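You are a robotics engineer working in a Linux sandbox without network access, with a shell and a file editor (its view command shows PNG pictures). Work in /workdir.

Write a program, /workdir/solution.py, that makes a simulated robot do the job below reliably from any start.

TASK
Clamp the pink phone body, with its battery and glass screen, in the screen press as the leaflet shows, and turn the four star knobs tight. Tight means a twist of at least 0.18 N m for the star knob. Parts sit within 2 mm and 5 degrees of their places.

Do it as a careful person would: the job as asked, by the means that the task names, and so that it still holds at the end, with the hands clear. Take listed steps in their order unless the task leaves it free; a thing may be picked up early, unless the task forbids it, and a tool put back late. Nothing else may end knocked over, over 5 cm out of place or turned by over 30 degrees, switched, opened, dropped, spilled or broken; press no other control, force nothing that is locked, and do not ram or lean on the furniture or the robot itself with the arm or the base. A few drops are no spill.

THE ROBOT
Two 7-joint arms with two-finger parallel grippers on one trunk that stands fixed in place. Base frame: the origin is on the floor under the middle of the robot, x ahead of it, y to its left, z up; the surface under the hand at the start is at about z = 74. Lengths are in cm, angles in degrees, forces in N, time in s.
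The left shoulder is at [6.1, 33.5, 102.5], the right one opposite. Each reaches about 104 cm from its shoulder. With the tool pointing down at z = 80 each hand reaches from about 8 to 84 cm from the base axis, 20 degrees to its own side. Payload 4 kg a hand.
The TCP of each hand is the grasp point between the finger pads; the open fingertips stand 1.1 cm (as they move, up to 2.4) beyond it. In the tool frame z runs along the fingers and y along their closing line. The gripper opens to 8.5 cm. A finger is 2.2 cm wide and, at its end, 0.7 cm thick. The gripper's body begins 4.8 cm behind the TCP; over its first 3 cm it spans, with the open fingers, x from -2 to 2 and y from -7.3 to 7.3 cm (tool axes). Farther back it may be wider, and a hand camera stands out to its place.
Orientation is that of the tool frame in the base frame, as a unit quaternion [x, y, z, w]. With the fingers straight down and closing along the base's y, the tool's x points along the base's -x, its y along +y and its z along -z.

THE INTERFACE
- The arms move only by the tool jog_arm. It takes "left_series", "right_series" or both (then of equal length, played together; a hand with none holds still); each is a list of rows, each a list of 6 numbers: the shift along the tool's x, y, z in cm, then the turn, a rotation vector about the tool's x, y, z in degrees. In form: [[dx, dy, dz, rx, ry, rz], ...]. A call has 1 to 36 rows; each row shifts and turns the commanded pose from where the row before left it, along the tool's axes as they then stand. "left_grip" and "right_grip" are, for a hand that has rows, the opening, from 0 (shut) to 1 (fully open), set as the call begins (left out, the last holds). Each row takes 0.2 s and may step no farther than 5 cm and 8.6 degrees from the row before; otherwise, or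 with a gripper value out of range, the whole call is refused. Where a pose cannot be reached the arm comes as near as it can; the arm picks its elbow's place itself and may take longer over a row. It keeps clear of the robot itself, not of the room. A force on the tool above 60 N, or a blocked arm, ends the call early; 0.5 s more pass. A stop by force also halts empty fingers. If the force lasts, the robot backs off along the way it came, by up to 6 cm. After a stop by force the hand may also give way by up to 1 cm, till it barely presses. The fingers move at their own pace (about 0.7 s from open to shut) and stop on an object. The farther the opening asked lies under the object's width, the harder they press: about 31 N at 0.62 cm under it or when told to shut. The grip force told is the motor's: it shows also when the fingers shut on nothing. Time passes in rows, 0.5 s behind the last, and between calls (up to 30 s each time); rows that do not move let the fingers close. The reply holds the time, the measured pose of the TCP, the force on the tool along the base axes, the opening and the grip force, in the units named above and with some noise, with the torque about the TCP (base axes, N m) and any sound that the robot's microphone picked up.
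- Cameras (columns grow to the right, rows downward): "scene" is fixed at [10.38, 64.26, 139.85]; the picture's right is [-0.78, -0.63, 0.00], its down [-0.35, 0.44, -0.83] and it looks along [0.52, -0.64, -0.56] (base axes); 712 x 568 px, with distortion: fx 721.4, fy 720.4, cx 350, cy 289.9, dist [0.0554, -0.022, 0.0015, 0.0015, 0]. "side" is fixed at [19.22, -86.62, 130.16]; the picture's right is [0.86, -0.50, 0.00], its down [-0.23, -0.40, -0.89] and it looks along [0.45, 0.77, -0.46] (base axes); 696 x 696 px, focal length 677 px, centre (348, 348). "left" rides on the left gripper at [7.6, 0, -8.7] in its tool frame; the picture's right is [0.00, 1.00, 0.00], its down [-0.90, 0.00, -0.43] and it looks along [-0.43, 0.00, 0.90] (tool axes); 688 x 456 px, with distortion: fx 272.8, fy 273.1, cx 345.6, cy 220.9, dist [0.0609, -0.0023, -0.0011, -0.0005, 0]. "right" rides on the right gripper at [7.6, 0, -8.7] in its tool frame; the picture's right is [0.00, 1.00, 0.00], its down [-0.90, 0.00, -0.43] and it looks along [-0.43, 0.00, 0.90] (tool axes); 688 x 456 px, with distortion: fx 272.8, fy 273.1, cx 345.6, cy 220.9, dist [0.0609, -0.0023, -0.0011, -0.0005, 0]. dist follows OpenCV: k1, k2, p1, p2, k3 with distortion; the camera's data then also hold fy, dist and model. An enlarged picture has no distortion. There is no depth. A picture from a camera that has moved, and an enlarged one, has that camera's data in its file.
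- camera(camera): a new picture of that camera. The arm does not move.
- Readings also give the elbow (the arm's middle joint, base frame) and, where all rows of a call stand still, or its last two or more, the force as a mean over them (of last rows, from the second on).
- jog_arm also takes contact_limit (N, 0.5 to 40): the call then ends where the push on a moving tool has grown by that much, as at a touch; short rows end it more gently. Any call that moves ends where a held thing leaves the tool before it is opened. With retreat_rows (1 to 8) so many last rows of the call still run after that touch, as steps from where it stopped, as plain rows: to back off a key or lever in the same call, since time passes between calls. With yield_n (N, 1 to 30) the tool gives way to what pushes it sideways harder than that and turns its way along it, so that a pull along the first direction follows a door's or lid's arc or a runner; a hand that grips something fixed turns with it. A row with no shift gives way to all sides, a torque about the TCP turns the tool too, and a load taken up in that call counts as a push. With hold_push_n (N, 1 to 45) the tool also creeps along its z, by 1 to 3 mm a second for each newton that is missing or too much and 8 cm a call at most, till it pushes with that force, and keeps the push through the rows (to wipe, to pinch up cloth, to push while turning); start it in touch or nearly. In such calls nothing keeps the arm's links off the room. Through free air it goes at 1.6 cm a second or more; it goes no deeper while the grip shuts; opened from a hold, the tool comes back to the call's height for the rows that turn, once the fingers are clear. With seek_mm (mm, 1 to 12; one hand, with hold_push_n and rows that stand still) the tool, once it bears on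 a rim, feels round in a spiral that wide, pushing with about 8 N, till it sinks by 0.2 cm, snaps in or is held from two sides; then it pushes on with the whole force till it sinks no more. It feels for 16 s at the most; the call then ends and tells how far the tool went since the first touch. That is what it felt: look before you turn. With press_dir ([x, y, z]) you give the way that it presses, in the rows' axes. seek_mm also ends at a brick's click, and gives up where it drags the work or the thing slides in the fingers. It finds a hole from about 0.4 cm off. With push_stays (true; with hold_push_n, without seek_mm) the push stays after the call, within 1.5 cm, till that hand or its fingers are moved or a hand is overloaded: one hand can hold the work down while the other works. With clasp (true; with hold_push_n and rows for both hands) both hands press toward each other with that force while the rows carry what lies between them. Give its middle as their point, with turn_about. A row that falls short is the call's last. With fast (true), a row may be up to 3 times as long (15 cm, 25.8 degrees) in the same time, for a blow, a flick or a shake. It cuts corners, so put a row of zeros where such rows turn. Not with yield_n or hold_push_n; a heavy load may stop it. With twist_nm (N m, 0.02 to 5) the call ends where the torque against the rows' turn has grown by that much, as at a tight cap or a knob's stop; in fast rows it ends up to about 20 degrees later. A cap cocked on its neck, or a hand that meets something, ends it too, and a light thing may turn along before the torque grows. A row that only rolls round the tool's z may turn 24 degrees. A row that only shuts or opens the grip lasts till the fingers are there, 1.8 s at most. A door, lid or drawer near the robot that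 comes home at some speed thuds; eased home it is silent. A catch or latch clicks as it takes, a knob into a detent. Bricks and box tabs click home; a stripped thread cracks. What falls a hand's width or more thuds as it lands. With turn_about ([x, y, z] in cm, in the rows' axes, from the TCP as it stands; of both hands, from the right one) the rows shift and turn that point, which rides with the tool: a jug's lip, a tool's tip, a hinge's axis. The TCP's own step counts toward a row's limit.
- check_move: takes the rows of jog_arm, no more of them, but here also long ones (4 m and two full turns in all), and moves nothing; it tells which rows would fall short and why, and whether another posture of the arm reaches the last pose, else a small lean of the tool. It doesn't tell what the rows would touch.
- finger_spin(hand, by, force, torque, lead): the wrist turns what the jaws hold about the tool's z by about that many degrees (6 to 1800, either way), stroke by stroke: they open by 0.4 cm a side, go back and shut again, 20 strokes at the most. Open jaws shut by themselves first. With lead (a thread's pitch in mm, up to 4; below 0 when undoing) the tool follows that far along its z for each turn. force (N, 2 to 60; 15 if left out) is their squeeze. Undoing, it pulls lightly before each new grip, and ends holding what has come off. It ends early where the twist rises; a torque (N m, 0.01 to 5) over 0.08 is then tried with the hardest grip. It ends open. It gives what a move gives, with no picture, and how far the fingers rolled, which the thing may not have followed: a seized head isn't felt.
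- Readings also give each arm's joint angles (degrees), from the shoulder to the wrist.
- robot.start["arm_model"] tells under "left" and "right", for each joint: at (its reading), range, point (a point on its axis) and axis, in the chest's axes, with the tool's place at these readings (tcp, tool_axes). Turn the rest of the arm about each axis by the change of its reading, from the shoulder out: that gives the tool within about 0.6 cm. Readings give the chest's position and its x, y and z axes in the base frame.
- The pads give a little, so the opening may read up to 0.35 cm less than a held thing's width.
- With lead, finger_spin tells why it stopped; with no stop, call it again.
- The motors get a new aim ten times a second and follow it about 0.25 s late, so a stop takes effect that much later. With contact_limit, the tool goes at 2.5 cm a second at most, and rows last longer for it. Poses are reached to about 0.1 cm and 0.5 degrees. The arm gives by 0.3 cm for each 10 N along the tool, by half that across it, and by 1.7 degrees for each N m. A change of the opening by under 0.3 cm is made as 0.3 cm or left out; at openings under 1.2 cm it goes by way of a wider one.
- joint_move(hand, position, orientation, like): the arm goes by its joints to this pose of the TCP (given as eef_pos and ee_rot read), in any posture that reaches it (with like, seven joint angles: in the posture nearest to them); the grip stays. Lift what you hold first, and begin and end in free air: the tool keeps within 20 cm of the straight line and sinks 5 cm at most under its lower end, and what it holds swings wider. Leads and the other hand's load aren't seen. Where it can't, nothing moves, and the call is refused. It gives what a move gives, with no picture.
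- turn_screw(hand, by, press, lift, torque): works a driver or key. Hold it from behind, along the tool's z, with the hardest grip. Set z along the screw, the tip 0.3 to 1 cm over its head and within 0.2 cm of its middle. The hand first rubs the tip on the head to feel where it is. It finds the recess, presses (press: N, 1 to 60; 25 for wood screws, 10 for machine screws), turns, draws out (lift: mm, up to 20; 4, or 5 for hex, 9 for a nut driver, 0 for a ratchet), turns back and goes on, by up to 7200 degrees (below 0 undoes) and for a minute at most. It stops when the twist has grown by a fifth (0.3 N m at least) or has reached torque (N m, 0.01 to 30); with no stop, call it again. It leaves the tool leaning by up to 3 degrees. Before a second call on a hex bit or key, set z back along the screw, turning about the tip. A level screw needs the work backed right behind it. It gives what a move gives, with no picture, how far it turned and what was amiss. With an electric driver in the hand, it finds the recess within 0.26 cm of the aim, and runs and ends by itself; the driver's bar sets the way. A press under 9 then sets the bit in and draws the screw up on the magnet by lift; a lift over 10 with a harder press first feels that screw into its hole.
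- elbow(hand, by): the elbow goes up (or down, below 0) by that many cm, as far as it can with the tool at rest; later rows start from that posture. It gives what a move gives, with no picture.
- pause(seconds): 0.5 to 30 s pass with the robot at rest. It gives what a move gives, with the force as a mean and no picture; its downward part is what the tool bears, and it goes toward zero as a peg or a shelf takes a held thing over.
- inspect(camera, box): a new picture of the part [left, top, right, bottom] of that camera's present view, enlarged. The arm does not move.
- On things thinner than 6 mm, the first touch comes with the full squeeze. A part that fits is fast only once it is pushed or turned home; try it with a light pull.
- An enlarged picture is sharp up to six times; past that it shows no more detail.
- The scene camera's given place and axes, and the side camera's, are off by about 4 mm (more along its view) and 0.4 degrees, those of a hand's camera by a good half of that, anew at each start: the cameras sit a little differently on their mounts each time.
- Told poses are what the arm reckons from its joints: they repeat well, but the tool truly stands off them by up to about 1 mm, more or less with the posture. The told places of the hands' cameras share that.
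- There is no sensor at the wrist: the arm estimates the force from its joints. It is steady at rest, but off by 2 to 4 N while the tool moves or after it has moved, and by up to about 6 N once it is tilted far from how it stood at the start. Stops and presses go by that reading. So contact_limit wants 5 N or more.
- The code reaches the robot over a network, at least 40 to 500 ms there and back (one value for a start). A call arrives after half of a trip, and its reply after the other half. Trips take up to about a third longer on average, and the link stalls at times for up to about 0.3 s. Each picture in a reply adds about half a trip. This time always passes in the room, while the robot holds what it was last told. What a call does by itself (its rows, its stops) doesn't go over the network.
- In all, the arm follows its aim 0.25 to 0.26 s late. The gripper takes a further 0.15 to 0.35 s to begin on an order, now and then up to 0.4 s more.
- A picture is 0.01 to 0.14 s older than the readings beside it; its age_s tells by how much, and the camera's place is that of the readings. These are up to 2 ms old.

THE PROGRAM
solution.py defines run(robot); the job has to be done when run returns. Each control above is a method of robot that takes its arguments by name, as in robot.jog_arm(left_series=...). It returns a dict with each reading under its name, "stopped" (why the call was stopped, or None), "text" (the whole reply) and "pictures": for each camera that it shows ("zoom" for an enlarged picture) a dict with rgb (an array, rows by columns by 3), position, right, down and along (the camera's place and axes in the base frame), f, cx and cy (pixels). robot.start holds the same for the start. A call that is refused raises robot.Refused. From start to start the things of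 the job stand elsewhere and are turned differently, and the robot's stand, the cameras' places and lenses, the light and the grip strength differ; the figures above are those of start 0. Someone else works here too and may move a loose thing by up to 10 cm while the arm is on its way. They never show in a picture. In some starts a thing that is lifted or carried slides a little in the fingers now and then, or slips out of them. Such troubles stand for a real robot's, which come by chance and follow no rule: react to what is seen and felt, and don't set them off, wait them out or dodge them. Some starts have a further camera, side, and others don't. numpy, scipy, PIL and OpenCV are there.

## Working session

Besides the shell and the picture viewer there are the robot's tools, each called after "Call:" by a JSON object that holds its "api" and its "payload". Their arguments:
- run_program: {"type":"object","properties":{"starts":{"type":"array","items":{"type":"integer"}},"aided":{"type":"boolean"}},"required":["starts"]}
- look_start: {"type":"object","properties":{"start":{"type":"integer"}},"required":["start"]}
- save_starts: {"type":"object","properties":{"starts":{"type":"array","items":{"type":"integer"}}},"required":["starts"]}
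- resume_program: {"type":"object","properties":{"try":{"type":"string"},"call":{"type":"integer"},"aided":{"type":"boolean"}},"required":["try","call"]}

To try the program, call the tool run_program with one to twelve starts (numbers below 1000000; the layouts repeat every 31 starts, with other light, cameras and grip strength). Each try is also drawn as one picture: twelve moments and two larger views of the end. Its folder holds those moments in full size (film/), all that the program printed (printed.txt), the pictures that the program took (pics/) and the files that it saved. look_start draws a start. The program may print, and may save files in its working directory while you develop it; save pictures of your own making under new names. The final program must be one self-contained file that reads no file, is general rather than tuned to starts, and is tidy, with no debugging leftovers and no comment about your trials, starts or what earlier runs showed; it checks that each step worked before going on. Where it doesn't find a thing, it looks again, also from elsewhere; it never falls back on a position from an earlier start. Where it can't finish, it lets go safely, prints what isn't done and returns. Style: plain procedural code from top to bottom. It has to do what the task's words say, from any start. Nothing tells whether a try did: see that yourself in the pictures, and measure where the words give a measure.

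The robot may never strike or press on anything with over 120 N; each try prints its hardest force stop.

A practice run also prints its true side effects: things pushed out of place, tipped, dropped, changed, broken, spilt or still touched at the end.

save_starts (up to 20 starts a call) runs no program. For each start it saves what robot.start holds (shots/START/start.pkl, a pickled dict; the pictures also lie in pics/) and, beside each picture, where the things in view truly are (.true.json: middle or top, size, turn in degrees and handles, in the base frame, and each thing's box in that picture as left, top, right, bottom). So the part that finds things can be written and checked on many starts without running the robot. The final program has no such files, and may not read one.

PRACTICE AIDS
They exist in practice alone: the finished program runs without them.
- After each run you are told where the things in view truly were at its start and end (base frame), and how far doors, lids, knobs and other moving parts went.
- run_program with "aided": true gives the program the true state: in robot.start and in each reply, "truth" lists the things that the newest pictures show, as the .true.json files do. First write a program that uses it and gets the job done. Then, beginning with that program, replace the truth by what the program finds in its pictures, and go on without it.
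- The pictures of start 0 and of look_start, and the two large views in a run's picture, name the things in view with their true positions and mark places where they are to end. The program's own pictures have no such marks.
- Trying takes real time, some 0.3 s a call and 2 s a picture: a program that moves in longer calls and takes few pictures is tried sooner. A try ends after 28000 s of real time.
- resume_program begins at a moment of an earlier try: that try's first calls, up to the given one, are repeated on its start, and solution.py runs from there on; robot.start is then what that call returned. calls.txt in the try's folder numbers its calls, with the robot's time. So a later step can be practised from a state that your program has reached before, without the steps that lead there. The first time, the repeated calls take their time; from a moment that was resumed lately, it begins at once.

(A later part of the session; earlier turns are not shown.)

```bash
cd /workdir && cat src/a_geom.py src/c_parts.py src/f_look.py src/g_find.py
```

```text
"""Assemble the phone in the screen press and tighten its four star knobs.

Lengths are in cm and angles in degrees. A pose is a 4 x 4 matrix. A part's
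own frame has its origin in the middle of its foot, with z upward.
"""
from functools import lru_cache

import cv2
import numpy as np
from scipy.optimize import least_squares
from scipy.spatial.transform import Rotation


class GiveUp(Exception):
    """The job cannot be carried on."""


class Slipped(Exception):
    """The hand has lost the part that it held."""


# ---------------------------------------------------------------- poses

def shift(x=0.0, y=0.0, z=0.0):
    pose = np.eye(4)
    pose[:3, 3] = x, y, z
    return pose


def turn(x=0.0, y=0.0, z=0.0):
    pose = np.eye(4)
    pose[:3, :3] = cv2.Rodrigues(np.radians(np.array([x, y, z], float)))[0]
    return pose


def nudge(six):
    return shift(*six[:3]) @ turn(*six[3:6])


def inv(pose):
    return np.linalg.inv(pose)


def gap(a, b):
    """Shift and rotation vector that lead from pose a to pose b, in a's axes."""
    step = inv(a) @ b
    return np.r_[step[:3, 3], Rotation.from_matrix(step[:3, :3]).as_rotvec(degrees=True)]


def apply(pose, points):
    return np.asarray(points, float) @ pose[:3, :3].T + pose[:3, 3]


def norm(v):
    return np.linalg.norm(v, axis=-1)


def unit(v):
    return v / np.maximum(norm(v), 1e-9)[..., None]


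def wrap(angle, period=360.0):
    return (angle + period / 2) % period - period / 2


def bearing(v):
    return float(np.degrees(np.arctan2(v[1], v[0])))


def yaw_of(pose):
    return bearing(pose[:, 0])


def tilt_of(pose):
    return float(np.degrees(np.arccos(np.clip(pose[2, 2], -1, 1))))


def apart(a, b):
    return float(norm(a[:2, 3] - b[:2, 3]))


def turned(pose, angles):
    return [pose @ turn(z=angle) for angle in angles]


def level(pose, z):
    return shift(pose[0, 3], pose[1, 3], z) @ turn(z=yaw_of(pose))


# ---------------------------------------------------------------- the parts

PLATE_TOP, MAT_TOP, PIN_TOP, GUIDE_TOP, STUD_TOP = 1.4, 1.6, 2.3, 3.8, 5.9
BENCH, RACK_TOP, LEAFLET_SLOPE = 74.0, 1.0, 62.0
CORNERS = ((1, 1), (-1, 1), (-1, -1), (1, -1))
STUDS = [(3.6 * sx, 4.8 * sy) for sx, sy in CORNERS]
GUIDE_AT = (5.95, 2.65)
GUIDE_HOLES = ((-0.7, 0.8), (0.8, -0.7))
PINS = [(sx * (GUIDE_AT[0] + x), sy * (GUIDE_AT[1] + y)) for sx, sy in CORNERS for x, y in GUIDE_HOLES]

MAT = solid([(oblong(6.1, 2.8), PLATE_TOP), (oblong(6.1, 2.8), MAT_TOP)], RED)
SHAPES = {
    "press": join(
        solid([(oblong(9.4, 6.1), 0.2), (oblong(9.5, 6.2), 0.3), (oblong(9.5, 6.2), 1.3),
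               (oblong(9.4, 6.1), PLATE_TOP)], ANY),
        MAT,
        *[solid([(circle(0.3, x, y, 12), PLATE_TOP), (circle(0.3, x, y, 12), STUD_TOP - 0.2),
                 (circle(0.2, x, y, 12), STUD_TOP)], ANY) for x, y in STUDS]),
    "guide": join(
        solid([(ell(0.015), 0.015), (ell(0.015), 2.385)], ORANGE, spacing=0.15),
        *[patch(circle(0.26, x, y), 2.4, DARK) for x, y in GUIDE_HOLES]),
    "body": join(
        solid([(oblong(6.1, 2.8, 0.6), 0), (oblong(6.2, 2.9, 0.7), 0.1),
               (oblong(6.2, 2.9, 0.7), 0.7)], PINK),
        patch(oblong(1.5, 2.4, 0, 4.2), 0.7, GREEN), patch(oblong(0.45, 2.2, 0, -5.4), 0.7, GREEN)),
    "battery": join(
        solid([(oblong(3.5, 2.0, 0.1), 0.02), (oblong(3.5, 2.0, 0.1), 0.38)], DARK),
        patch(oblong(3.42, 0.49, 0, 0, 1.44), 0.4, LIGHT),
        patch(oblong(1.55, 0.43, 0, -1.55, -1.18), 0.4, LIGHT)),
    "glass": join(
        solid([(oblong(6.2, 2.9, 0.7), 0), (oblong(6.2, 2.9, 0.7), 0.25)], DARK),
        *[patch(oblong(0.08, 1.08, 0, x), 0.3, LIGHT) for x in (-5.55, 5.55)]),
    "foam": solid([(oblong(6.15, 2.85, 0.7), 0), (oblong(6.15, 2.85, 0.7), 0.6)], GREEN),
    "plate": solid([(oblong(6.2, 2.9, 0.7), 0.03), (oblong(6.2, 2.9, 0.7), 0.97)], BLUE),
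    "bar": join(
        solid([(oblong(6.0, 0.9, 0.2), 0), (oblong(6.0, 0.9, 0.2), 1.0)], ANY, creased=True),
        *[patch(circle(0.38, x), 1.0, DARK) for x in (-4.8, 4.8)]),
    "knob": join(
        solid([(circle(1.345, count=48, lobe=0.11), 0.9), (circle(1.345, count=48, lobe=0.11), 1.75),
               (circle(1.22, count=48, lobe=0.1), 2.0)], DARK),
        solid([(circle(0.71), 0), (circle(0.71), 0.9)], ANY)),
}

# A skin is the outside of a part that has one tone; of the press, it is the rubber mat.
TONES = {"press": 42, "guide": 60, "body": 6, "battery": "dark", "glass": "dark", "foam": 175,
         "plate": -117, "bar": "grey", "knob": "dark"}
SKINS = {kind: subset(shape, (shape["face1"] != shape["face2"]).any(1)) for kind, shape in SHAPES.items()}
SKINS["press"] = MAT
# Over the dark inside of the phone, the battery and the glass can be lighter than their ground.
OVER_PRESS = dict(SHAPES, **{kind: dict(SHAPES[kind], hue=SHAPES[kind]["hue"] * SHAPES[kind]["marked"][:, None])
                             for kind in ("battery", "glass")})
CELL = 0.25

LEAFLET = moved(join(patch(oblong(21.0, 14.85, 0, 0, 14.85), 0, LIGHT, 1.0),
                     patch(oblong(5.3, 3.45, 0, 12.7, 4.6), 0, DARK, 0.5),
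                     patch(oblong(1.5, 1.6, 0, 12.7, 4.6), 0, BLUE, 0.5)), turn(x=LEAFLET_SLOPE))
PADS = join(*[solid([(oblong(1.1, 0.39, 0, 0, y), -2.6), (oblong(1.1, 0.39, 0, 0, y), 1.15)],
                    DARK, spacing=0.1) for y in (-4.675, 4.675)])
PADS = subset(PADS, (PADS["point"][:, 2] > -2.2)
              & ((abs(PADS["point"][:, 1]) < 4.6) | (PADS["point"][:, 2] > 0.4)))

# size: the box round it; period: the turn after which it looks the same; width: between the jaws;
# side: the heights between which the jaws can bear; tips: the fingertips' height over its foot;
# entry: the height in the press at which it meets its seat; play: the room that it has there;
# pushes: the forces with which it is seated, one after the other as far as needed.
KINDS = {
    "guide": dict(name="corner guide", size=(2.6, 2.6, 2.4), period=360, width=2.6, side=(0.0, 2.4),
                  tips=0.9, entry=PIN_TOP, play=0.07, pushes=(12, 22, 34)),
    "body": dict(name="phone body", size=(12.4, 5.8, 0.7), period=360, width=5.8, side=(0.1, 0.7),
                 tips=0.05, entry=GUIDE_TOP, play=0.06, pushes=(6, 10)),
    "battery": dict(name="battery", size=(7.0, 4.0, 0.4), period=360, width=4.0, side=(0.0, 0.4),
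                    tips=0.12, entry=MAT_TOP + 0.7, play=0.1, pushes=()),
    "glass": dict(name="glass screen", size=(12.4, 5.8, 0.3), period=180, width=5.8, side=(0.0, 0.3),
                  tips=0.0, entry=GUIDE_TOP, play=0.06, pushes=(5,)),
    "foam": dict(name="foam pad", size=(12.3, 5.7, 0.6), period=180, width=5.7, side=(0.0, 0.6),
                 tips=0.12, entry=GUIDE_TOP, play=0.1, pushes=()),
    "plate": dict(name="pressure plate", size=(12.4, 5.8, 1.0), period=180, width=5.8, side=(0.0, 1.0),
                  tips=0.22, entry=GUIDE_TOP, play=0.06, pushes=(6, 10)),
    "bar": dict(name="cross bar", size=(12.0, 1.8, 1.0), period=180, width=1.8, side=(0.0, 1.0),
                tips=0.22, entry=STUD_TOP, play=0.12, pushes=(7, 14)),
    "knob": dict(name="star knob", size=(2.8, 2.8, 2.0), period=60, width=2.8, side=(0.9, 1.75),
                 tips=0.55, entry=STUD_TOP, play=0.1, pushes=()),
}

HOVER, LET_GO, KNOB_OPEN, TAMPING, REGRIP = 1.5, 0.8, 3.6, 1.6, 28.0
FEELING = np.array([(0, 0), (0, 0), (1, 0), (-1, 0), (0, 1), (0, -1), *CORNERS,
                    (2, 0), (-2, 0), (0, 2), (0, -2), *(1.8 * np.array(CORNERS))])

SEATS = {
    "guide": [shift(sx * GUIDE_AT[0], sy * GUIDE_AT[1], PLATE_TOP) @ turn(z=90 * k)
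              for k, (sx, sy) in enumerate(CORNERS)],
    "body": [shift(z=MAT_TOP)],
    "battery": [shift(-1.2, 0, MAT_TOP + 0.3)],
    "glass": [shift(z=MAT_TOP + 0.7)],
    "foam": [shift(z=MAT_TOP + 1.0)],
    "plate": [shift(z=MAT_TOP + 1.6)],
    "bar": [shift(x, 0, MAT_TOP + 2.6) @ turn(z=90) for x in (-3.6, 3.6)],
    "knob": [shift(*STUDS[k], MAT_TOP + 3.6) for k in (1, 3, 0, 2)],
}


# ---------------------------------------------------------------- looking with the hands

def look(job, hand, points=None):
    """A picture from the hand, enlarged round the points if any are given."""
    if points is None:
        picture = call(job, "camera", camera=hand)["pictures"][hand]
    else:
        lens = dict(job["lens"][hand], pose=tool(job, hand) @ job["mount"][hand])
        pixels = np.clip(project(lens, points)[0], 0, lens["size"])
        low, high = pixels.min(0), pixels.max(0)
        half = lens["size"] / 2 * np.clip(((high - low) / lens["size"]).max(), 0.17, 0.9)
        middle = np.clip((low + high) / 2, half, lens["size"] - half)
        box = [int(v) for v in np.r_[middle - half, middle + half]]
        picture = call(job, "inspect", camera=hand, box=box)["pictures"]["zoom"]
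    shot = make_shot(picture, job["correction"][hand])
    shot["tool"] = shot["told"] @ inv(job["mount"][hand])
    shot["cover"] = hand_cover(opening(job, hand), shot["tool"])
    return shot


def around(kind, pose, margin):
    x0, x1, y0, y1, z0, z1 = (-9.5, 9.5, -6.2, 6.2, 0, 2) if kind == "press" else part_box(kind)
    return apply(pose, box_points(x0 - margin, x1 + margin, y0 - margin, y1 + margin, z0, z1, 99))


def view_pose(job, hand, point, distance, rolls=None):
    """A tool pose from which the hand's camera looks at the point as steeply as it can."""
    boxes = obstacles(job, hand) if job["press"] else None
    outward = bearing(point - job["shoulder"][hand])
    roll_now = posture(job, hand, job["aim"][hand])[3]
    choices = []
    for lean in range(0, 70, 8):
        for roll in rolls or range(-140, 141, 35):
            pose = turn(z=outward) @ turn(y=-lean) @ turn(z=180 - roll) @ DOWN
            camera = pose @ job["mount"][hand]
            pose = shift(*(point - apply(camera, (0, -0.1 * distance, distance)))) @ pose
            choices.append((180 - tilt_of(camera) + 0.3 * lean + 0.08 * abs(roll - roll_now), pose))
    for _, pose in sorted(choices, key=lambda choice: choice[0]):
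        if reachable(job, hand, pose) and (boxes is None or room(job, hand, pose, FULL_WIDTH, boxes) > 1):
            return pose
    return None


def calibrate(job, hand):
    """Find how the hand's camera sits on its mount, from the press and the hand's own fingertips."""
    take_turn(job, hand)
    press = job["press"][hand]
    way = 1 if posture(job, hand, job["aim"][hand])[3] > 0 else -1
    stations = []
    for roll, distance in ((120, 30), (30, 20), (-80, 23)):
        pose = view_pose(job, hand, apply(press, (0, 0, MAT_TOP)), distance, [way * roll, way * (roll - 30)])
        if pose is None:
            continue
        travel(job, hand, pose, FULL_WIDTH)
        call(job, "pause", seconds=0.5)
        at = tool(job, hand)
        job["views"].append(look(job, hand))
        stations.append((at, look(job, hand, around("press", press, 1.5)),
                         look(job, hand, apply(at, PADS["point"] * (1, 1.1, 1)))))
    mount = job["mount"][hand]
    mount = mount @ nudge(np.mean([gap(at @ mount, shot["told"]) for at, shot, _ in stations], 0))
    job["mount"][hand] = mount
    correction = np.zeros(6)
    for rough in (True, False):
        sights = []
        for _, scene, fingers in stations:
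            if rough:
                fit = search(scene, SHAPES["press"], turned(press, (-1.5, 0, 1.5)), 2.5, (1,) * 6)
            else:
                fit = refine([scene], SHAPES["press"], press, (0.1,) * 6, 0.15)
            if fit["share"] > 0.5:
                sights.append((fit, None))
            at = fingers["told"] @ inv(mount)
            fit = refine([fingers], PADS, at, (0.3, 0.3, 0.4, 0.2, 0.2, 0.2), 0.5 if rough else 0.25)
            if fit["share"] > 0.45 and not rough:
                sights.append((fit, at))
        if sum(at is None for _, at in sights) < 2:
            raise GiveUp("the press could not be measured")
        weights = [np.sqrt(agreement(fit["matches"][0], fit["pose"], 0.07) * fit["matches"][0]["length"]) / 0.02
                   for fit, _ in sights]

        def errors(x):
            out = [x[:6] / (0.2, 0.2, 0.3, 0.2, 0.2, 0.2), x[9:11] / 0.2]
            for (fit, at), weight, play in zip(sights, weights, x[12:].reshape(-1, 6)):
                match = fit["matches"][0]
                match["shot"]["pose"] = match["shot"]["told"] @ nudge(x[:6])
                pose = level(press, press[2, 3]) @ nudge(x[6:12]) if at is None else at
                out += [misfit(match, pose @ nudge(play)) * weight, play / (0.03, 0.03, 0.03, 0.05, 0.05, 0.05)]
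            return np.concatenate(out)

        x = least_squares(errors, np.r_[correction, np.zeros(6 + 6 * len(sights))], loss="soft_l1", max_nfev=25).x
        correction, press = x[:6], level(press, press[2, 3]) @ nudge(x[6:12])
        for _, scene, fingers in stations:
            scene["pose"], fingers["pose"] = (shot["told"] @ nudge(correction) for shot in (scene, fingers))
    job["correction"][hand], job["press"][hand], job["site"] = nudge(correction), press, level(press, press[2, 3])
    note("calibrated", hand, correction, gap(turn(z=-90), press), np.array([f["share"] for f, _ in sights]))


# ---------------------------------------------------------------- finding things

ON_RACKS = ("body", "battery", "glass", "foam")
LYING = (1, 1, 0.012, 0.05, 0.05, 10)
SURVEY = ((-22, 3), (-12, -16), (22, -8), (25, 14), (-2, 10), (36, -18), (8, -18), (-26, -14))


def find_press(job):
    """Take a first fix on the press from all cameras; its y is to point away from the robot."""
    for _ in range(2):
        shots = [make_shot(call(job, "camera", camera="scene")["pictures"]["scene"])]
        fits = []
        for shot in shots + [look(job, hand) for hand in HANDS]:
            for _, pose in proposals(shot, "press", np.array([60.0, 0.0, BENCH]), 45)[:3]:
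                pose = pose if pose[0, 1] > 0 else pose @ turn(z=180)
                fit = search(shot, SHAPES["press"], turned(pose, (-2, 0, 2)), 1.0, LYING, step=0.25)
                if fit["share"] > 0.45 and tone_share(shot, "press", fit["pose"]) > 0.6:
                    fits.append((fit["share"] * fit["length"] / norm(gap(shot["pose"], pose)[:3]), fit["pose"]))
        if fits:
            job["site"] = max(fits, key=lambda fit: fit[0])[1]
            job["press"] = dict.fromkeys(HANDS, job["site"])
            return
        for hand in HANDS:
            park(job, hand)
    raise GiveUp("the press was not found")


def find_leaflet(job):
    start = job["press"]["left"] @ shift(y=19)
    fits = [search(shot, LEAFLET, turned(start, (-3, 0, 3)), 12, (1, 1, 0.01, 0.01, 0.01, 2), step=0.4)
            for shot in job.pop("views")]
    best = max(fits, key=lambda fit: fit["share"] ** 2 * fit["length"])
    note("leaflet", gap(job["press"]["left"], best["pose"]), best["share"], best["length"])
    if best["share"] > 0.45 and best["length"] > 40:
        job["leaflet"] = best["pose"]


def assembly(job, kinds=tuple(KINDS), but=None):
    return join(SHAPES["press"], *[moved(SHAPES[kind], seat) for kind, seat in job["placed"]
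                                   if kind in kinds and seat is not but])


def cover_of(job, hand, pose):
    """Triangles of all known things that may hide a part lying at the pose."""
    return np.concatenate([apply(job["press"][hand], assembly(job)["triangle"])] + [
        apply(part["pose"], block(*part_box(part["kind"]))["triangle"])
        for part in job["loose"] if 2 < apart(part["pose"], pose) < 15])


def believable(shot, kind, fit, cover=None):
    x, y, _ = KINDS[kind]["size"]
    return (fit["share"] > 0.55 and fit["weakest"] > 0.3 and fit["length"] > x + y
            and tone_share(shot, kind, fit["pose"], cover) > 0.45)


def supports(job, hand, kind):
    """The heights at which a part of this kind may lie."""
    return job["press"][hand][2, 3] + np.array([RACK_TOP, 0.0] if kind in ON_RACKS else [0.0])


def along_sight(shot, pose, z):
    """The pose at that height which the shot shows at the same place."""
    ray = pose[:3, 3] - shot["pose"][:3, 3]
    return shift(*(ray * (z - pose[2, 3]) / ray[2])) @ pose


def sight(job, hand, kind, pose, reach, angles):
    """Look closely for a part that lies near the pose. Gives its pose if it is there."""
    shot, cover = look(job, hand, around(kind, pose, reach + 0.5)), cover_of(job, hand, pose)
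    fit = max((search(shot, SHAPES[kind], turned(along_sight(shot, pose, z), angles), reach, LYING, cover)
               for z in supports(job, hand, kind)), key=lambda fit: fit["share"] + fit["weakest"] / 2)
    show("sight " + kind, shot, fit)
    note("  sight", kind, fit["pose"][:3, 3], gap(pose, fit["pose"]), fit["share"], fit["weakest"], fit["length"], tone_share(shot, kind, fit["pose"], cover))
    return level(fit["pose"], fit["pose"][2, 3]) if believable(shot, kind, fit, cover) else None


def missing(job, kind):
    known = [k for k, _ in job["placed"]] + [part["kind"] for part in job["loose"]]
    return len(SEATS[kind]) - known.count(kind)


def scan(job, hand, point):
    """Look round the point for the parts whose places are not known."""
    shot = look(job, hand)
    show("scan", shot)
    for kind in ("body", "foam", "plate", "guide", "glass", "battery", "knob", "bar"):
        angles = {"guide": range(0, 360, 12), "knob": range(0, 60, 10)}.get(kind) or [
            a + b for a in (-3, 0, 3) for b in range(0, KINDS[kind]["period"], 180)]
        for z in supports(job, hand, kind):
            for _, pose in proposals(shot, kind, np.r_[point[:2], z], 28) if missing(job, kind) else []:
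                middle = pose[None, :3, 3] + (0, 0, 0.2)
                if not missing(job, kind) or distances(middle, obstacles(job, hand))[0] < 0.1:
                    continue
                cover = cover_of(job, hand, pose)
                fit = search(shot, SHAPES[kind], turned(pose, angles), 1.5, LYING, cover, 0.2)
                if fit["share"] < 0.45 or tone_share(shot, kind, fit["pose"], cover) < 0.4:
                    continue
                pose = sight(job, hand, kind, fit["pose"], 0.9, angles)
                if pose is not None:
                    job["loose"].append({"kind": kind, "pose": pose})
                    if pose[2, 3] > job["press"][hand][2, 3] + RACK_TOP / 2:
                        job["racks"].append(obstacle(pose, -3.8, 3.8, -5.5, 5.5, -2, -0.2))


def survey(job, kinds, near=None):
    """Look over the bench from place to place till all parts of these kinds are found."""
    points = [] if near is None else [near]
    for offset, rolls in ((0, None), (5, (-90, 90, -60, 60))):
        points += [apply(job["press"]["left"], (x + offset, y - offset, 0)) for x, y in SURVEY]
        while points and any(missing(job, kind) for kind in kinds):
            point = points.pop(0)
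            hand = "left" if point[1] > 0 else "right"
            pose = view_pose(job, hand, point, 36, rolls)
            if pose is not None:
                take_turn(job, hand)
                travel(job, hand, pose, FULL_WIDTH)
                scan(job, hand, point)
```

```bash
cd /workdir && cat src/d_vision.py dev/debug.py dev/build.py dev/lg dev/core.py dev/ed.py dev/pic.py
```

```text
# ---------------------------------------------------------------- pictures

def make_shot(picture, correction=None):
    """A picture with its camera's pose and its colour gradients."""
    told = np.eye(4)
    axes = np.array([picture["right"], picture["down"], picture["along"]], float).T
    told[:3, :3] = Rotation.from_matrix(axes).as_matrix()
    told[:3, 3] = picture["position"]
    rgb = cv2.GaussianBlur(np.asarray(picture["rgb"], np.float32), (0, 0), 1.0)
    rgb *= 130.0 / max(float(np.percentile(rgb[::4, ::4].max(2), 70)), 40.0)
    dist = picture.get("dist")
    return {"told": told, "pose": told if correction is None else told @ correction, "rgb": rgb,
            "gx": cv2.Sobel(rgb, cv2.CV_32F, 1, 0) / 8, "gy": cv2.Sobel(rgb, cv2.CV_32F, 0, 1) / 8,
            "f": np.array([picture["f"], picture.get("fy") or picture["f"]], float),
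            "centre": np.array([picture["cx"], picture["cy"]], float) - 0.5,
            "dist": None if dist is None else np.array(dist, float),
            "size": np.array(rgb.shape[1::-1]), "cover": np.zeros((0, 3, 3))}


def project(shot, points):
    """Pixels and depths of points; what lies behind the camera falls outside the picture."""
    local = apply(inv(shot["pose"]), points)
    depth = local[..., 2]
    xy = local[..., :2] / np.maximum(depth, 0.05)[..., None]
    if shot["dist"] is not None:
        k1, k2, p1, p2, k3 = shot["dist"]
        x, y = np.clip(xy[..., 0], -2, 2), np.clip(xy[..., 1], -2, 2)
        r = np.minimum(x * x + y * y, 3.0)
        xy = xy * (1 + k1 * r + k2 * r * r + k3 * r ** 3)[..., None] + np.stack(
            [2 * p1 * x * y + p2 * (r + 2 * x * x), p1 * (r + 2 * y * y) + 2 * p2 * x * y], -1)
    return xy * shot["f"] + shot["centre"], depth


def sample(image, pixels):
    pixels = np.asarray(pixels, np.float32)
    return cv2.remap(image, pixels[..., 0], pixels[..., 1], cv2.INTER_LINEAR)


def in_view(shot, points, margin=4):
    pixels, depth = project(shot, points)
    return (depth > 1) & (pixels > margin).all(-1) & (pixels < shot["size"] - 1 - margin).all(-1)


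def hidden(eye, points, triangles):
    """Which points lie behind any of the triangles, seen from the eye."""
    a, b, c = (triangles[:, k] - eye for k in range(3))
    normal = np.cross(b - a, c - a)
    offset = (normal * a).sum(1)
    front = offset < -1e-9
    a, b, c, normal, offset = a[front], b[front], c[front], normal[front], offset[front]
    rays = points - eye
    rays = rays - 0.15 * unit(rays)
    behind = rays @ normal.T < offset
    for p, q in ((a, b), (b, c), (c, a)):
        behind &= rays @ np.cross(p, q).T <= 0
    return behind.any(1)


def visible(shot, shape, pose, cover=None):
    """The edge points of a shape that the shot should show."""
    eye = apply(inv(pose), shot["pose"][:3, 3])
    toward = unit(eye - shape["point"])
    s1, s2 = (toward * shape["face1"]).sum(1), (toward * shape["face2"]).sum(1)
    keep = (s1 * s2 < 0) | (shape["marked"] & (s1 > 0.1) & (s2 > 0.1))
    seen = subset(shape, keep & in_view(shot, apply(pose, shape["point"])))
    others = shot["cover"] if cover is None else np.concatenate([shot["cover"], cover])
    triangles = np.concatenate([shape["triangle"], apply(inv(pose), others)])
    return subset(seen, ~hidden(eye, seen["point"] + 0.05 * seen["outward"], triangles))


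def outline_in(shot, seen, pose):
    """Pixels, outward normals and pixels per cm of the edge points."""
    pixels, depth = project(shot, apply(pose, seen["point"]))
    along = unit(project(shot, apply(pose, seen["point"] + 0.01 * seen["tangent"]))[0] - pixels)
    out = project(shot, apply(pose, seen["point"] + 0.01 * seen["outward"]))[0] - pixels
    normals = np.c_[along[:, 1], -along[:, 0]]
    normals *= np.where((normals * out).sum(1) < 0, -1.0, 1.0)[:, None]
    return pixels, normals, shot["f"][0] / np.maximum(depth, 1.0)


def edge_strength(shot, pixels, normals, hues):
    """How much each of the pixels (points by trials) looks like that point's edge."""
    gx, gy = sample(shot["gx"], pixels), sample(shot["gy"], pixels)
    nx, ny = (normals[:, k, None, None].astype(np.float32) for k in (0, 1))
    across = -(gx * nx + gy * ny)
    size = norm(across)
    match = (across * hues[:, None].astype(np.float32)).sum(2)
    size = np.where(hues.any(1)[:, None], np.clip(2.5 * match, 0.12 * size, size), size)
    return np.maximum(size - norm(gx * ny - gy * nx), 0)


def find_edges(shot, seen, pose, reach):
    """For each edge point, the likeliest edge within reach of it in the picture."""
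    pixels, normals, scale = outline_in(shot, seen, pose)
    span = max(reach * float(np.median(scale)), 2.0)
    steps = np.arange(-np.ceil(span) - 1, np.ceil(span) + 1.1)
    strength = edge_strength(shot, pixels[:, None] + steps[:, None] * normals[:, None], normals,
                             seen["hue"])
    before, middle, after = strength[:, :-2], strength[:, 1:-1], strength[:, 2:]
    peaks = (middle >= before) & (middle > after) & (middle > 1.5)
    best = (peaks * np.sqrt(middle) * np.exp(-(steps[1:-1] / span) ** 2)).argmax(1)
    at = np.arange(len(best)), best
    bend = np.minimum(before[at] - 2 * middle[at] + after[at], -1e-6)
    offset = steps[best + 1] + np.clip(0.5 * (before[at] - after[at]) / bend, -0.5, 0.5)
    return {"shot": shot, "point": seen["point"], "normal": normals, "scale": scale,
            "found": pixels + offset[:, None] * normals, "length": seen["length"],
            "group": np.where((seen["face1"] == seen["face2"]).all(1), 2, abs(seen["tangent"][:, 0]) > 0.7),
            "trust": peaks[at] * np.minimum(middle[at] / 3.0, 1.0)}


def misfit(match, pose):
    """Distances in cm, across the line of sight, from the edge points to their edges."""
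    pixels = project(match["shot"], apply(pose, match["point"]))[0]
    return ((pixels - match["found"]) * match["normal"]).sum(1) / match["scale"]


def agreement(match, pose, reach):
    reach = np.maximum(reach, 1.5 / match["scale"])
    return match["trust"] * np.maximum(1 - (misfit(match, pose) / reach) ** 2, 0) ** 2


def refine(shots, shape, pose, freedom, reach=0.25, cover=None, anchor=None):
    """Fit a shape's edges to the shots. freedom: how far each of the six ways may stray.

    Gives the pose, the visible edges' length, the share of them that was found, and the
    weakest such share among the long edges, the short edges and the markings.
    """
    anchor = pose if anchor is None else anchor
    stiffness = np.diag(1 / np.maximum(np.array(freedom, float), 1e-4) ** 2)
    matches = []
    for stage, span in enumerate(np.geomspace(reach, 0.06, 5)):
        if stage in (0, 2):
            views = [(shot, visible(shot, shape, pose, cover)) for shot in shots]
        matches = [find_edges(shot, seen, pose, span) for shot, seen in views if len(seen["point"]) > 3]
        if not matches:
            return {"pose": pose, "share": 0.0, "weakest": 0.0, "length": 0.0, "matches": []}
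        for _ in range(3):
            weight = np.concatenate([agreement(m, pose, 1.2 * span) * m["length"] for m in matches])
            errors = np.array([np.concatenate([misfit(m, pose @ nudge(step)) for m in matches])
                               for step in np.vstack([np.zeros(6), 0.01 * np.eye(6)])])
            slopes = (errors[1:] - errors[0]) / 0.01
            weighted = slopes * weight / 0.02 ** 2
            pose = pose @ nudge(np.linalg.solve(weighted @ slopes.T + stiffness,
                                                stiffness @ gap(pose, anchor) - weighted @ errors[0]))
    length = sum(np.bincount(m["group"], m["length"], 3) for m in matches)
    found = sum(np.bincount(m["group"], agreement(m, pose, 0.09) * m["length"], 3) for m in matches)
    return {"pose": pose, "share": found.sum() / length.sum(), "weakest": ((found + 0.5) / (length + 0.5)).min(),
            "length": length.sum(), "matches": matches}


def slide(shot, shape, pose, offsets, cover=None):
    """The best of the given shifts (base axes) of a pose, and how well it matches."""
    seen = visible(shot, shape, pose, cover)
    if len(seen["point"]) < 8:
        return 0.0, pose
    run_length = np.cumsum(seen["length"])
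    seen = subset(seen, np.searchsorted(run_length, np.linspace(0, run_length[-1], 72)[1:-1]))
    normals = outline_in(shot, seen, pose)[1]
    pixels = project(shot, apply(pose, seen["point"])[:, None] + offsets)[0]
    strength = edge_strength(shot, pixels, normals, seen["hue"])
    scores = (strength / (strength + 4.0)).mean(0)
    return float(scores.max()), shift(*offsets[scores.argmax()]) @ pose


def coarser(shot, point, step):
    """The shot with its edges widened to suit a search in steps of that size."""
    blur = 0.6 * step * shot["f"][0] / norm(point - shot["pose"][:3, 3])
    if blur < 1:
        return shot
    gain = float(np.hypot(blur, 1.4) / 1.4)
    return dict(shot, **{k: cv2.GaussianBlur(shot[k], (0, 0), blur) * gain for k in ("gx", "gy")})


def grid(reach, step):
    line = np.arange(-round(reach / step), round(reach / step) + 1) * step
    return np.array([[x, y, 0.0] for x in line for y in line])


def search(shot, shape, poses, reach, freedom, cover=None, step=0.15):
    """Fit a shape that stands about as one of the poses, and within reach of it on the level."""
    rough, offsets = coarser(shot, poses[0][:3, 3], step), grid(reach, step)
    trials = sorted((slide(rough, shape, pose, offsets, cover) for pose in poses), key=lambda trial: -trial[0])
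    fits = [refine([shot], shape, start, freedom, wide * step, cover) for _, start in trials[:2] for wide in (1.6, 0.7)]
    return max(fits, key=lambda fit: fit["share"])


def likeness(rgb, tone):
    """From 0 to 1, how well colours agree with a tone: a hue angle, "dark" or "grey"."""
    red, green, blue = np.moveaxis(np.log(np.maximum(rgb, 0) + 12), -1, 0)
    u, v = red - green, (red + green - 2 * blue) / np.sqrt(3)
    strength = np.hypot(u, v)
    if tone == "dark":
        return np.interp(strength, (0.35, 0.55), (1, 0)) * np.interp(rgb.max(-1), (70, 110), (1, 0.3))
    if tone == "grey":
        return np.interp(strength, (0.3, 0.45), (1, 0)) * np.interp(rgb.max(-1), (45, 70), (0, 1))
    return (np.interp(strength, (0.15, 0.35), (0, 1))
            * np.interp(abs(wrap(np.degrees(np.arctan2(v, u)) - tone)), (15, 27), (1, 0)))


def tone_share(shot, kind, pose, cover=None):
    """How much of the band just inside a part's outline has the part's colour."""
    seen = visible(shot, SKINS[kind], pose, cover)
    if len(seen["point"]) < 8:
        return 0.0
    pixels, normals, scale = outline_in(shot, seen, pose)
    inside = pixels - 0.25 * scale[:, None] * normals
    return float(likeness(sample(shot["rgb"], inside[None]), TONES[kind]).mean())


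def top_view(shot, centre, reach):
    """The square round a point as seen from straight above: colours, and edges by their doubled angle."""
    line = np.arange(-reach, reach, CELL)
    points = np.dstack(np.meshgrid(line, line, [0.0])) + centre
    pixels = project(shot, points)[0]
    free = np.ones(shot["rgb"].shape[:2], np.uint8)
    corners, depths = project(shot, shot["cover"])
    for triangle in corners[(depths > 1).all(1)]:
        cv2.fillConvexPoly(free, triangle.round().astype(np.int32), 0)
    valid = cv2.erode(in_view(shot, points) * sample(free, pixels), np.ones((3, 3)))
    rgb = cv2.GaussianBlur(sample(shot["rgb"], pixels), (0, 0), 0.6)
    gx, gy = cv2.Sobel(rgb, cv2.CV_32F, 1, 0) / 8, cv2.Sobel(rgb, cv2.CV_32F, 0, 1) / 8
    weight = valid / ((gx * gx + gy * gy).sum(2) + 16)
    return {"point": points, "valid": valid, "rgb": rgb,
            "cos": (gx * gx - gy * gy).sum(2) * weight, "sin": 2 * (gx * gy).sum(2) * weight}


def stamp(image, points, weights):
    """At each cell, the weighted sum of the image over the points set down round it."""
    half = int(abs(points[:, :2]).max() / CELL) + 3
    kernel = np.zeros((2 * half + 1, 2 * half + 1), np.float32)
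    x, y = (points[:, :2] / CELL + half).round().astype(int).T
    np.add.at(kernel, (y, x), weights)
    return cv2.filter2D(image.astype(np.float32), -1, cv2.GaussianBlur(kernel, (3, 3), 0.6),
                        borderType=cv2.BORDER_CONSTANT)


def proposals(shot, kind, centre, reach):
    """Likely poses of an upright part whose foot is as high as the centre, the best first."""
    skin = SKINS[kind]
    top = skin["point"][:, 2].max()
    rim = subset(skin, skin["point"][:, 2] > top - 0.01)
    view = top_view(shot, centre + (0, 0, top), reach)
    colour = likeness(view["rgb"], TONES[kind]) * view["valid"]
    lengthwise = (abs(rim["tangent"][:, 0]) > 0.7).astype(int)
    weights = rim["length"] / np.bincount(lengthwise, rim["length"])[lengthwise] / 2
    yaws = {"guide": range(0, 360, 15), "knob": range(0, 60, 20)}.get(kind, range(0, 180, 4))
    scores = []
    for yaw in yaws:
        stencil = moved(rim, turn(z=yaw))
        tx, ty = stencil["tangent"][:, :2].T
        outline = (stamp(view["cos"], stencil["point"], weights * (ty * ty - tx * tx))
                   + stamp(view["sin"], stencil["point"], weights * -2 * tx * ty))
        band = np.concatenate([stencil["point"][:, :2] + inset * np.c_[-ty, tx] for inset in (0.25, 0.5)])
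        scores.append(outline * stamp(colour, band, np.tile(weights / 2, 2)))
    best, found = np.max(scores, 0), []
    while best.max() > 0.18 and len(found) < 8:
        at = np.unravel_index(best.argmax(), best.shape)
        pose = shift(*view["point"][at][:2], centre[2]) @ turn(z=yaws[np.argmax([s[at] for s in scores])])
        found.append((float(best.max()), pose))
        best[(abs(apply(inv(pose), view["point"])) < abs(rim["point"]).max(0) + 1).all(2)] = 0
    return found



# ======== development only
import pickle as _pk, time as _tm, os as _os
np.set_printoptions(precision=2,suppress=True,linewidth=220)
_D={'n':0,'k':0,'log':[],'t':_tm.time(),'clock':0}
def note(*a):
    line=' '.join(['[%d %.0fs]'%(_D['n'],_D['clock'])]+[str(round(float(x),2) if isinstance(x,(float,np.floating)) else x) for x in a])
    open('log.txt','a').write(line+'\n')
    if isinstance(a[0],str) and a[0].isupper() and a[0] not in('PLAN','PLACED'): _D['log'].append(line[:90])
def finish():
    print('; '.join(_D['log'])[-600:],'cpu %.0f real %.0f'%(_tm.process_time(),_tm.time()-_D['t']))
def show(tag,shot,*fits):
    img=np.clip(shot['rgb'][:,:,::-1]*1.2,0,255).astype(np.uint8).copy()
    for fit in fits:
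        for m in fit['matches']:
            if m['shot']['rgb'] is not shot['rgb']: continue
            px=project(m['shot'],apply(fit['pose'],m['point']))[0];a=agreement(m,fit['pose'],.09)
            for p,w in zip(px,a): cv2.circle(img,(int(p[0]*16),int(p[1]*16)),16,(0,255,0) if w>.5 else (255,0,255),-1,cv2.LINE_AA,4)
    cv2.putText(img,'%d %s %s'%(_D['n'],tag,' '.join('%.2f'%f['share'] for f in fits)),(5,20),0,.7,(0,255,255),2)
    _D['k']+=1
    cv2.imwrite('dbg_%04d_%s.jpg'%(_D['n'],tag.replace(' ','_')),img)
_call=call
def call(job,control,**arguments):
    r=_call(job,control,**arguments);_D['n']+=1;_D['clock']=r.get('clock',_D['clock'])
    extra=[l for l in r['text'].split('\n') if not l.startswith(('left_','right_','chest','clock','left joints','right joints'))] if control not in('inspect','camera') else []
    if extra: note('   <%s>'%control,' | '.join(extra)[:300])
    return r
def mark(job,name=None): _pk.dump({k:v for k,v in job.items() if k not in('robot','now')},open(name or 'job_%04d.pkl'%_D['n'],'wb'))
def resumed(robot):
    import base64,zlib
    job=_pk.loads(zlib.decompress(base64.b64decode(_JOB)));job.update(robot=robot,now=robot.start)
    for h in HANDS: job['aim'][h]=tool(job,h)
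    return job
_run=run
def run(robot):
    _run(robot);finish()
import glob,sys,re,base64,zlib
src=''.join(open(f).read() for f in sorted(glob.glob('/workdir/src/[a-z]_*.py')))
if len(sys.argv)>1 and sys.argv[1]=='final':
    src=''.join(l for l in src.splitlines(True) if not re.match(r'\s*(note|show|mark)\(',l))
    src=src.rstrip()+'\n'
else:
    src+=open('/workdir/dev/debug.py').read()
    for f in sys.argv[1:]:
        src+='_JOB=%r\n'%base64.b64encode(zlib.compress(open(f,'rb').read())) if f.endswith('.pkl') else open(f).read()
compile(src,'s','exec')
open('/workdir/solution.py','w').write(src)
#!/bin/bash
# lg run from to
awk -v a=$2 -v b=$3 '{n=substr($1,2)+0; if(n>=a&&n<=b)print}' /workdir/runs/$1/log.txt | sed 's/  */ /g; s/ (.* hand): the / /; s/; the commanded.*//; s/force on the tool changed by as much as was asked/force/; s/\[ /[/g; s/ \]/]/g; s/ [0-9]*s\]/]/; s/-0\. /0 /g; s/0\. /0 /g' | cut -c1-${4:-130}
import glob,pickle,sys,time,json,os
sys.path.insert(0,'/workdir/dev')
from mont import mont
for _f in sorted(glob.glob('/workdir/src/[a-y]_*.py')): exec(compile(open(_f).read(),_f,'exec'))
np.set_printoptions(precision=3,suppress=True,linewidth=200)
def draw(fit,k=0,img=None,shot=None):
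    if not fit['matches']: return np.clip(shot['rgb'][:,:,::-1]*1.2,0,255).astype(np.uint8).copy() if img is None else img
    m=fit['matches'][k]
    if img is None: img=np.clip(m['shot']['rgb'][:,:,::-1]*1.2,0,255).astype(np.uint8).copy()
    px=project(m['shot'],apply(fit['pose'],m['point']))[0];a=agreement(m,fit['pose'],.09)
    for p,w in zip(px,a): cv2.circle(img,(int(p[0]*16),int(p[1]*16)),16,(0,255,0) if w>.5 else (0,0,255),-1,cv2.LINE_AA,4)
    return img
def tool_of(r,h):
    T=np.eye(4);T[:3,:3]=Rotation.from_quat(r[h+'_ee_rot']).as_matrix();T[:3,3]=r[h+'_eef_pos'];return T
def note(*a): print('  ',*[round(float(x),3) if isinstance(x,(float,np.floating)) else x for x in a])
def show(*a): pass
def load_shot(run,n,job,hand=None,width=8.5):
    calls=[int(l.split()[0]) for l in open(f'/workdir/runs/{run}/calls.txt') if l.split()[-1] in('camera','inspect')]
    fs=sorted((f for f in glob.glob(f'/workdir/runs/{run}/pics/*.json') if '/000_' not in f and 'true' not in f),key=lambda f:int(os.path.basename(f).split('_')[0]))
    f=fs[calls.index(n)];p=json.load(open(f));p['rgb']=cv2.imread(f[:-4]+'png')[:,:,::-1]
    hand=hand or f.split('_')[-1][:-5]
    sh=make_shot(p,job['correction'][hand]);sh['tool']=sh['told']@inv(job['mount'][hand]);sh['cover']=hand_cover(width,sh['tool']);return sh
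def load_job(run): return pickle.load(open(f'/workdir/runs/{run}/job.pkl','rb'))
def sub(f,a,b):
    f='/workdir/src/'+f if '/' not in f else f
    s=open(f).read(); assert s.count(a)==1,(f,a,s.count(a)); open(f,'w').write(s.replace(a,b))
def fn(f,name,text):
    import re
    f='/workdir/src/'+f
    s=open(f).read(); m=re.search(r'^def %s\(.*?\n\n\n'%name,s,re.S|re.M); assert m,name
    open(f,'w').write(s[:m.start()]+(text.strip('\n')+'\n\n\n' if text.strip() else '')+s[m.end():])
import sys,glob,os,cv2,numpy as np
sys.path.insert(0,'/workdir/dev')
from mont import mont
def picfile(run,n):
    calls=[int(l.split()[0]) for l in open(f'/workdir/runs/{run}/calls.txt') if l.split()[-1] in('camera','inspect')]
    fs=sorted((f for f in glob.glob(f'/workdir/runs/{run}/pics/*.png') if '/000_' not in f),key=lambda f:int(os.path.basename(f).split('_')[0]))
    return fs[calls.index(n)]
if __name__=='__main__':
    mont([cv2.imread(picfile(a.split(':')[0],int(a.split(':')[1]))) for a in sys.argv[3:]],'/workdir/view/a.png',int(sys.argv[1]),float(sys.argv[2]))
```

```bash
cd /workdir && grep -n "PLAN knob" runs/017_start2/log.txt runs/017_start3/log.txt | cut -c1-150; N=$(grep -m1 "PLAN knob" runs/017_start2/log.txt | sed 's/\[\([0-9]*\).*/\1/'); dev/lg 017_start2 $N $((N+85)) 170
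```

```text
runs/017_start2/log.txt:192:[406 527s] PLAN knob right 180 0 4.2 [44.99 -3.97 73.93] False
runs/017_start2/log.txt:202:[433 575s] PLAN knob right 180 0 4.2 [ 67.64 -20.61  73.98] True
runs/017_start2/log.txt:207:[449 602s] PLAN knob left 120 0 4.2 [65.61 -3.98 74.05] False
runs/017_start3/log.txt:193:[395 542s] PLAN knob right 180 0 4.2 [ 57.45 -31.95  73.92] False
runs/017_start3/log.txt:203:[422 592s] PLAN knob right 120 0 4.2 [ 70.59 -33.92  73.92] False
runs/017_start3/log.txt:354:[627 990s] PLAN knob right 60 0 4.2 [ 71.37 -17.86  73.92] False
[406] PLACED bar [-0.08 0.03 0.08 0.18 0.52 0.32] 0.93 0.65 1.0
[406] PLAN knob right 180 0 4.2 [44.99 -3.97 73.93] False
[409] sight knob [44.88 -4.02 73.98] [-0.12 0.03 0.05 0 0 0.24] 0.97 0.96 14.68 1.0
[415] gripped 2.79 23.5 [0.03 0.01 0.01 -0.33 -0.1 0.17]
[417] held knob [0.02 -0.01 0.01 -0.01 0.02 -0.01] 0.77 0.79 1.0 2.79
[419] held knob [0.01 0 0.01 -0.01 0 -0.04] 0.82 0.82 1.0 2.79
[420] press [-0.01 -0.11 0 0.21 0.25 -0.34] 0.72 0.62 83.59
[424] hover [-0.01 0.05 0.97 0.3 -0.08 -0.03] [0.8 1.3 1.7]
[428] pulled [-0.02 0.06 0.43] 0.0 [1.6 -0.8 -4.8]
[432] press [-0.01 -0.03 0 -0.13 0.21 -0.01] 0.54 0.46 108.6
[433] PLACED knob [0.03 0.04 0.5 0.17 0.08 53.68] 0.97 0.97 1.0
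[433] PLAN knob right 180 0 4.2 [67.64 -20.61 73.98] True
[435] sight knob [67.61 -20.5 73.98] [0.02 0.11 0 0 0 0.42] 0.98 0.98 14.72 1.0
[441] gripped 2.79 23.0 [0.01 -0.03 -0.04 0.14 -0.08 -0.]
[443] held knob [0.02 0.05 0.06 -0.08 -0.3 -0.17] 0.78 0.8 1.0 2.79
[445] held knob [0 0 0 -0.01 -0.02 -0.01] 0.81 0.82 1.0 2.79
[449] PLAN knob left 120 0 4.2 [65.61 -3.98 74.05] False
[452] sight knob [65.59 -3.99 73.94] [-0.02 0.01 -0.11 0 0 0.08] 0.93 0.94 14.68 1.0
[458] gripped 2.79 23.7 [0.04 -0.01 0.03 -0.14 -0.08 -0.28]
[460] held knob [-0.16 0.26 0.17 13.1 7.56 -0.05] 0.81 0.81 1.0 2.79
[462] held knob [0 0 0.01 -0.04 -0.04 0.] 0.78 0.78 1.0 2.79
[464] held knob [0 0 0.01 -0.04 -0.03 -0.04] 0.77 0.78 1.0 2.79
[466] held knob [0 0 0.01 -0.03 -0.03 -0.01] 0.8 0.78 1.0 2.79
[467] press [-0.08 -0.04 0 -0.14 -0.25 0.13] 0.62 0.55 82.25
[469] <jog_arm> left hand out of reach, approached as far as the arm can: row 1 (row 1: joint 4 at its end (1 is at the shoulder); short by 0.6 cm and 1.0 degrees)
[470] <jog_arm> left hand out of reach, approached as far as the arm can: row 1 (row 1: joint 4 at its end (1 is at the shoulder); short by 0.3 cm and 0.0 degrees)
[471] <jog_arm> left hand out of reach, approached as far as the arm can: row 1 (row 1: joint 4 at its end (1 is at the shoulder); short by 0.3 cm and 0.0 degrees)
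[471] hover [1.02 -0.76 1.38 0.73 1.09 -0.02] [0.8 0.9 -0.8]
[472] <jog_arm> left hand out of reach, approached as far as the arm can: row 6 (row 6: joint 4 at its end (1 is at the shoulder); short by 0.3 cm and 1.0 degrees)
[475] pulled [1.08 -0.71 2.49] 1.25 [-0.1 1.7 -2.8]
[475] RETRY knob
[479] held knob [0 0 0.01 -0.04 -0.03 -0.06] 0.81 0.78 1.0 2.79
[481] held knob [0 -0.01 0.01 -0.03 -0.03 0.02] 0.77 0.75 1.0 2.79
[483] held knob [0 0 0.01 -0.03 -0.03 0.] 0.78 0.74 1.0 2.79
[484] press [-0.08 -0.01 0 -0.12 -0.23 0.1] 0.6 0.5 82.58
[485] <jog_arm> left hand out of reach, approached as far as the arm can: row 4 (row 4: joint 4 at its end (1 is at the shoulder); short by 0.5 cm and 0.0 degrees)
[487] <jog_arm> left hand out of reach, approached as far as the arm can: row 1 (row 1: joint 4 at its end (1 is at the shoulder); short by 0.5 cm and 1.0 degrees)
[488] hover [0.75 -0.55 1.02 0.75 1.43 -0.33] [-0.2 0.3 -0.5]
[489] <jog_arm> left hand out of reach, approached as far as the arm can: row 5 (row 5: joint 4 at its end (1 is at the shoulder); short by 0.3 cm and 1.0 degrees)
```

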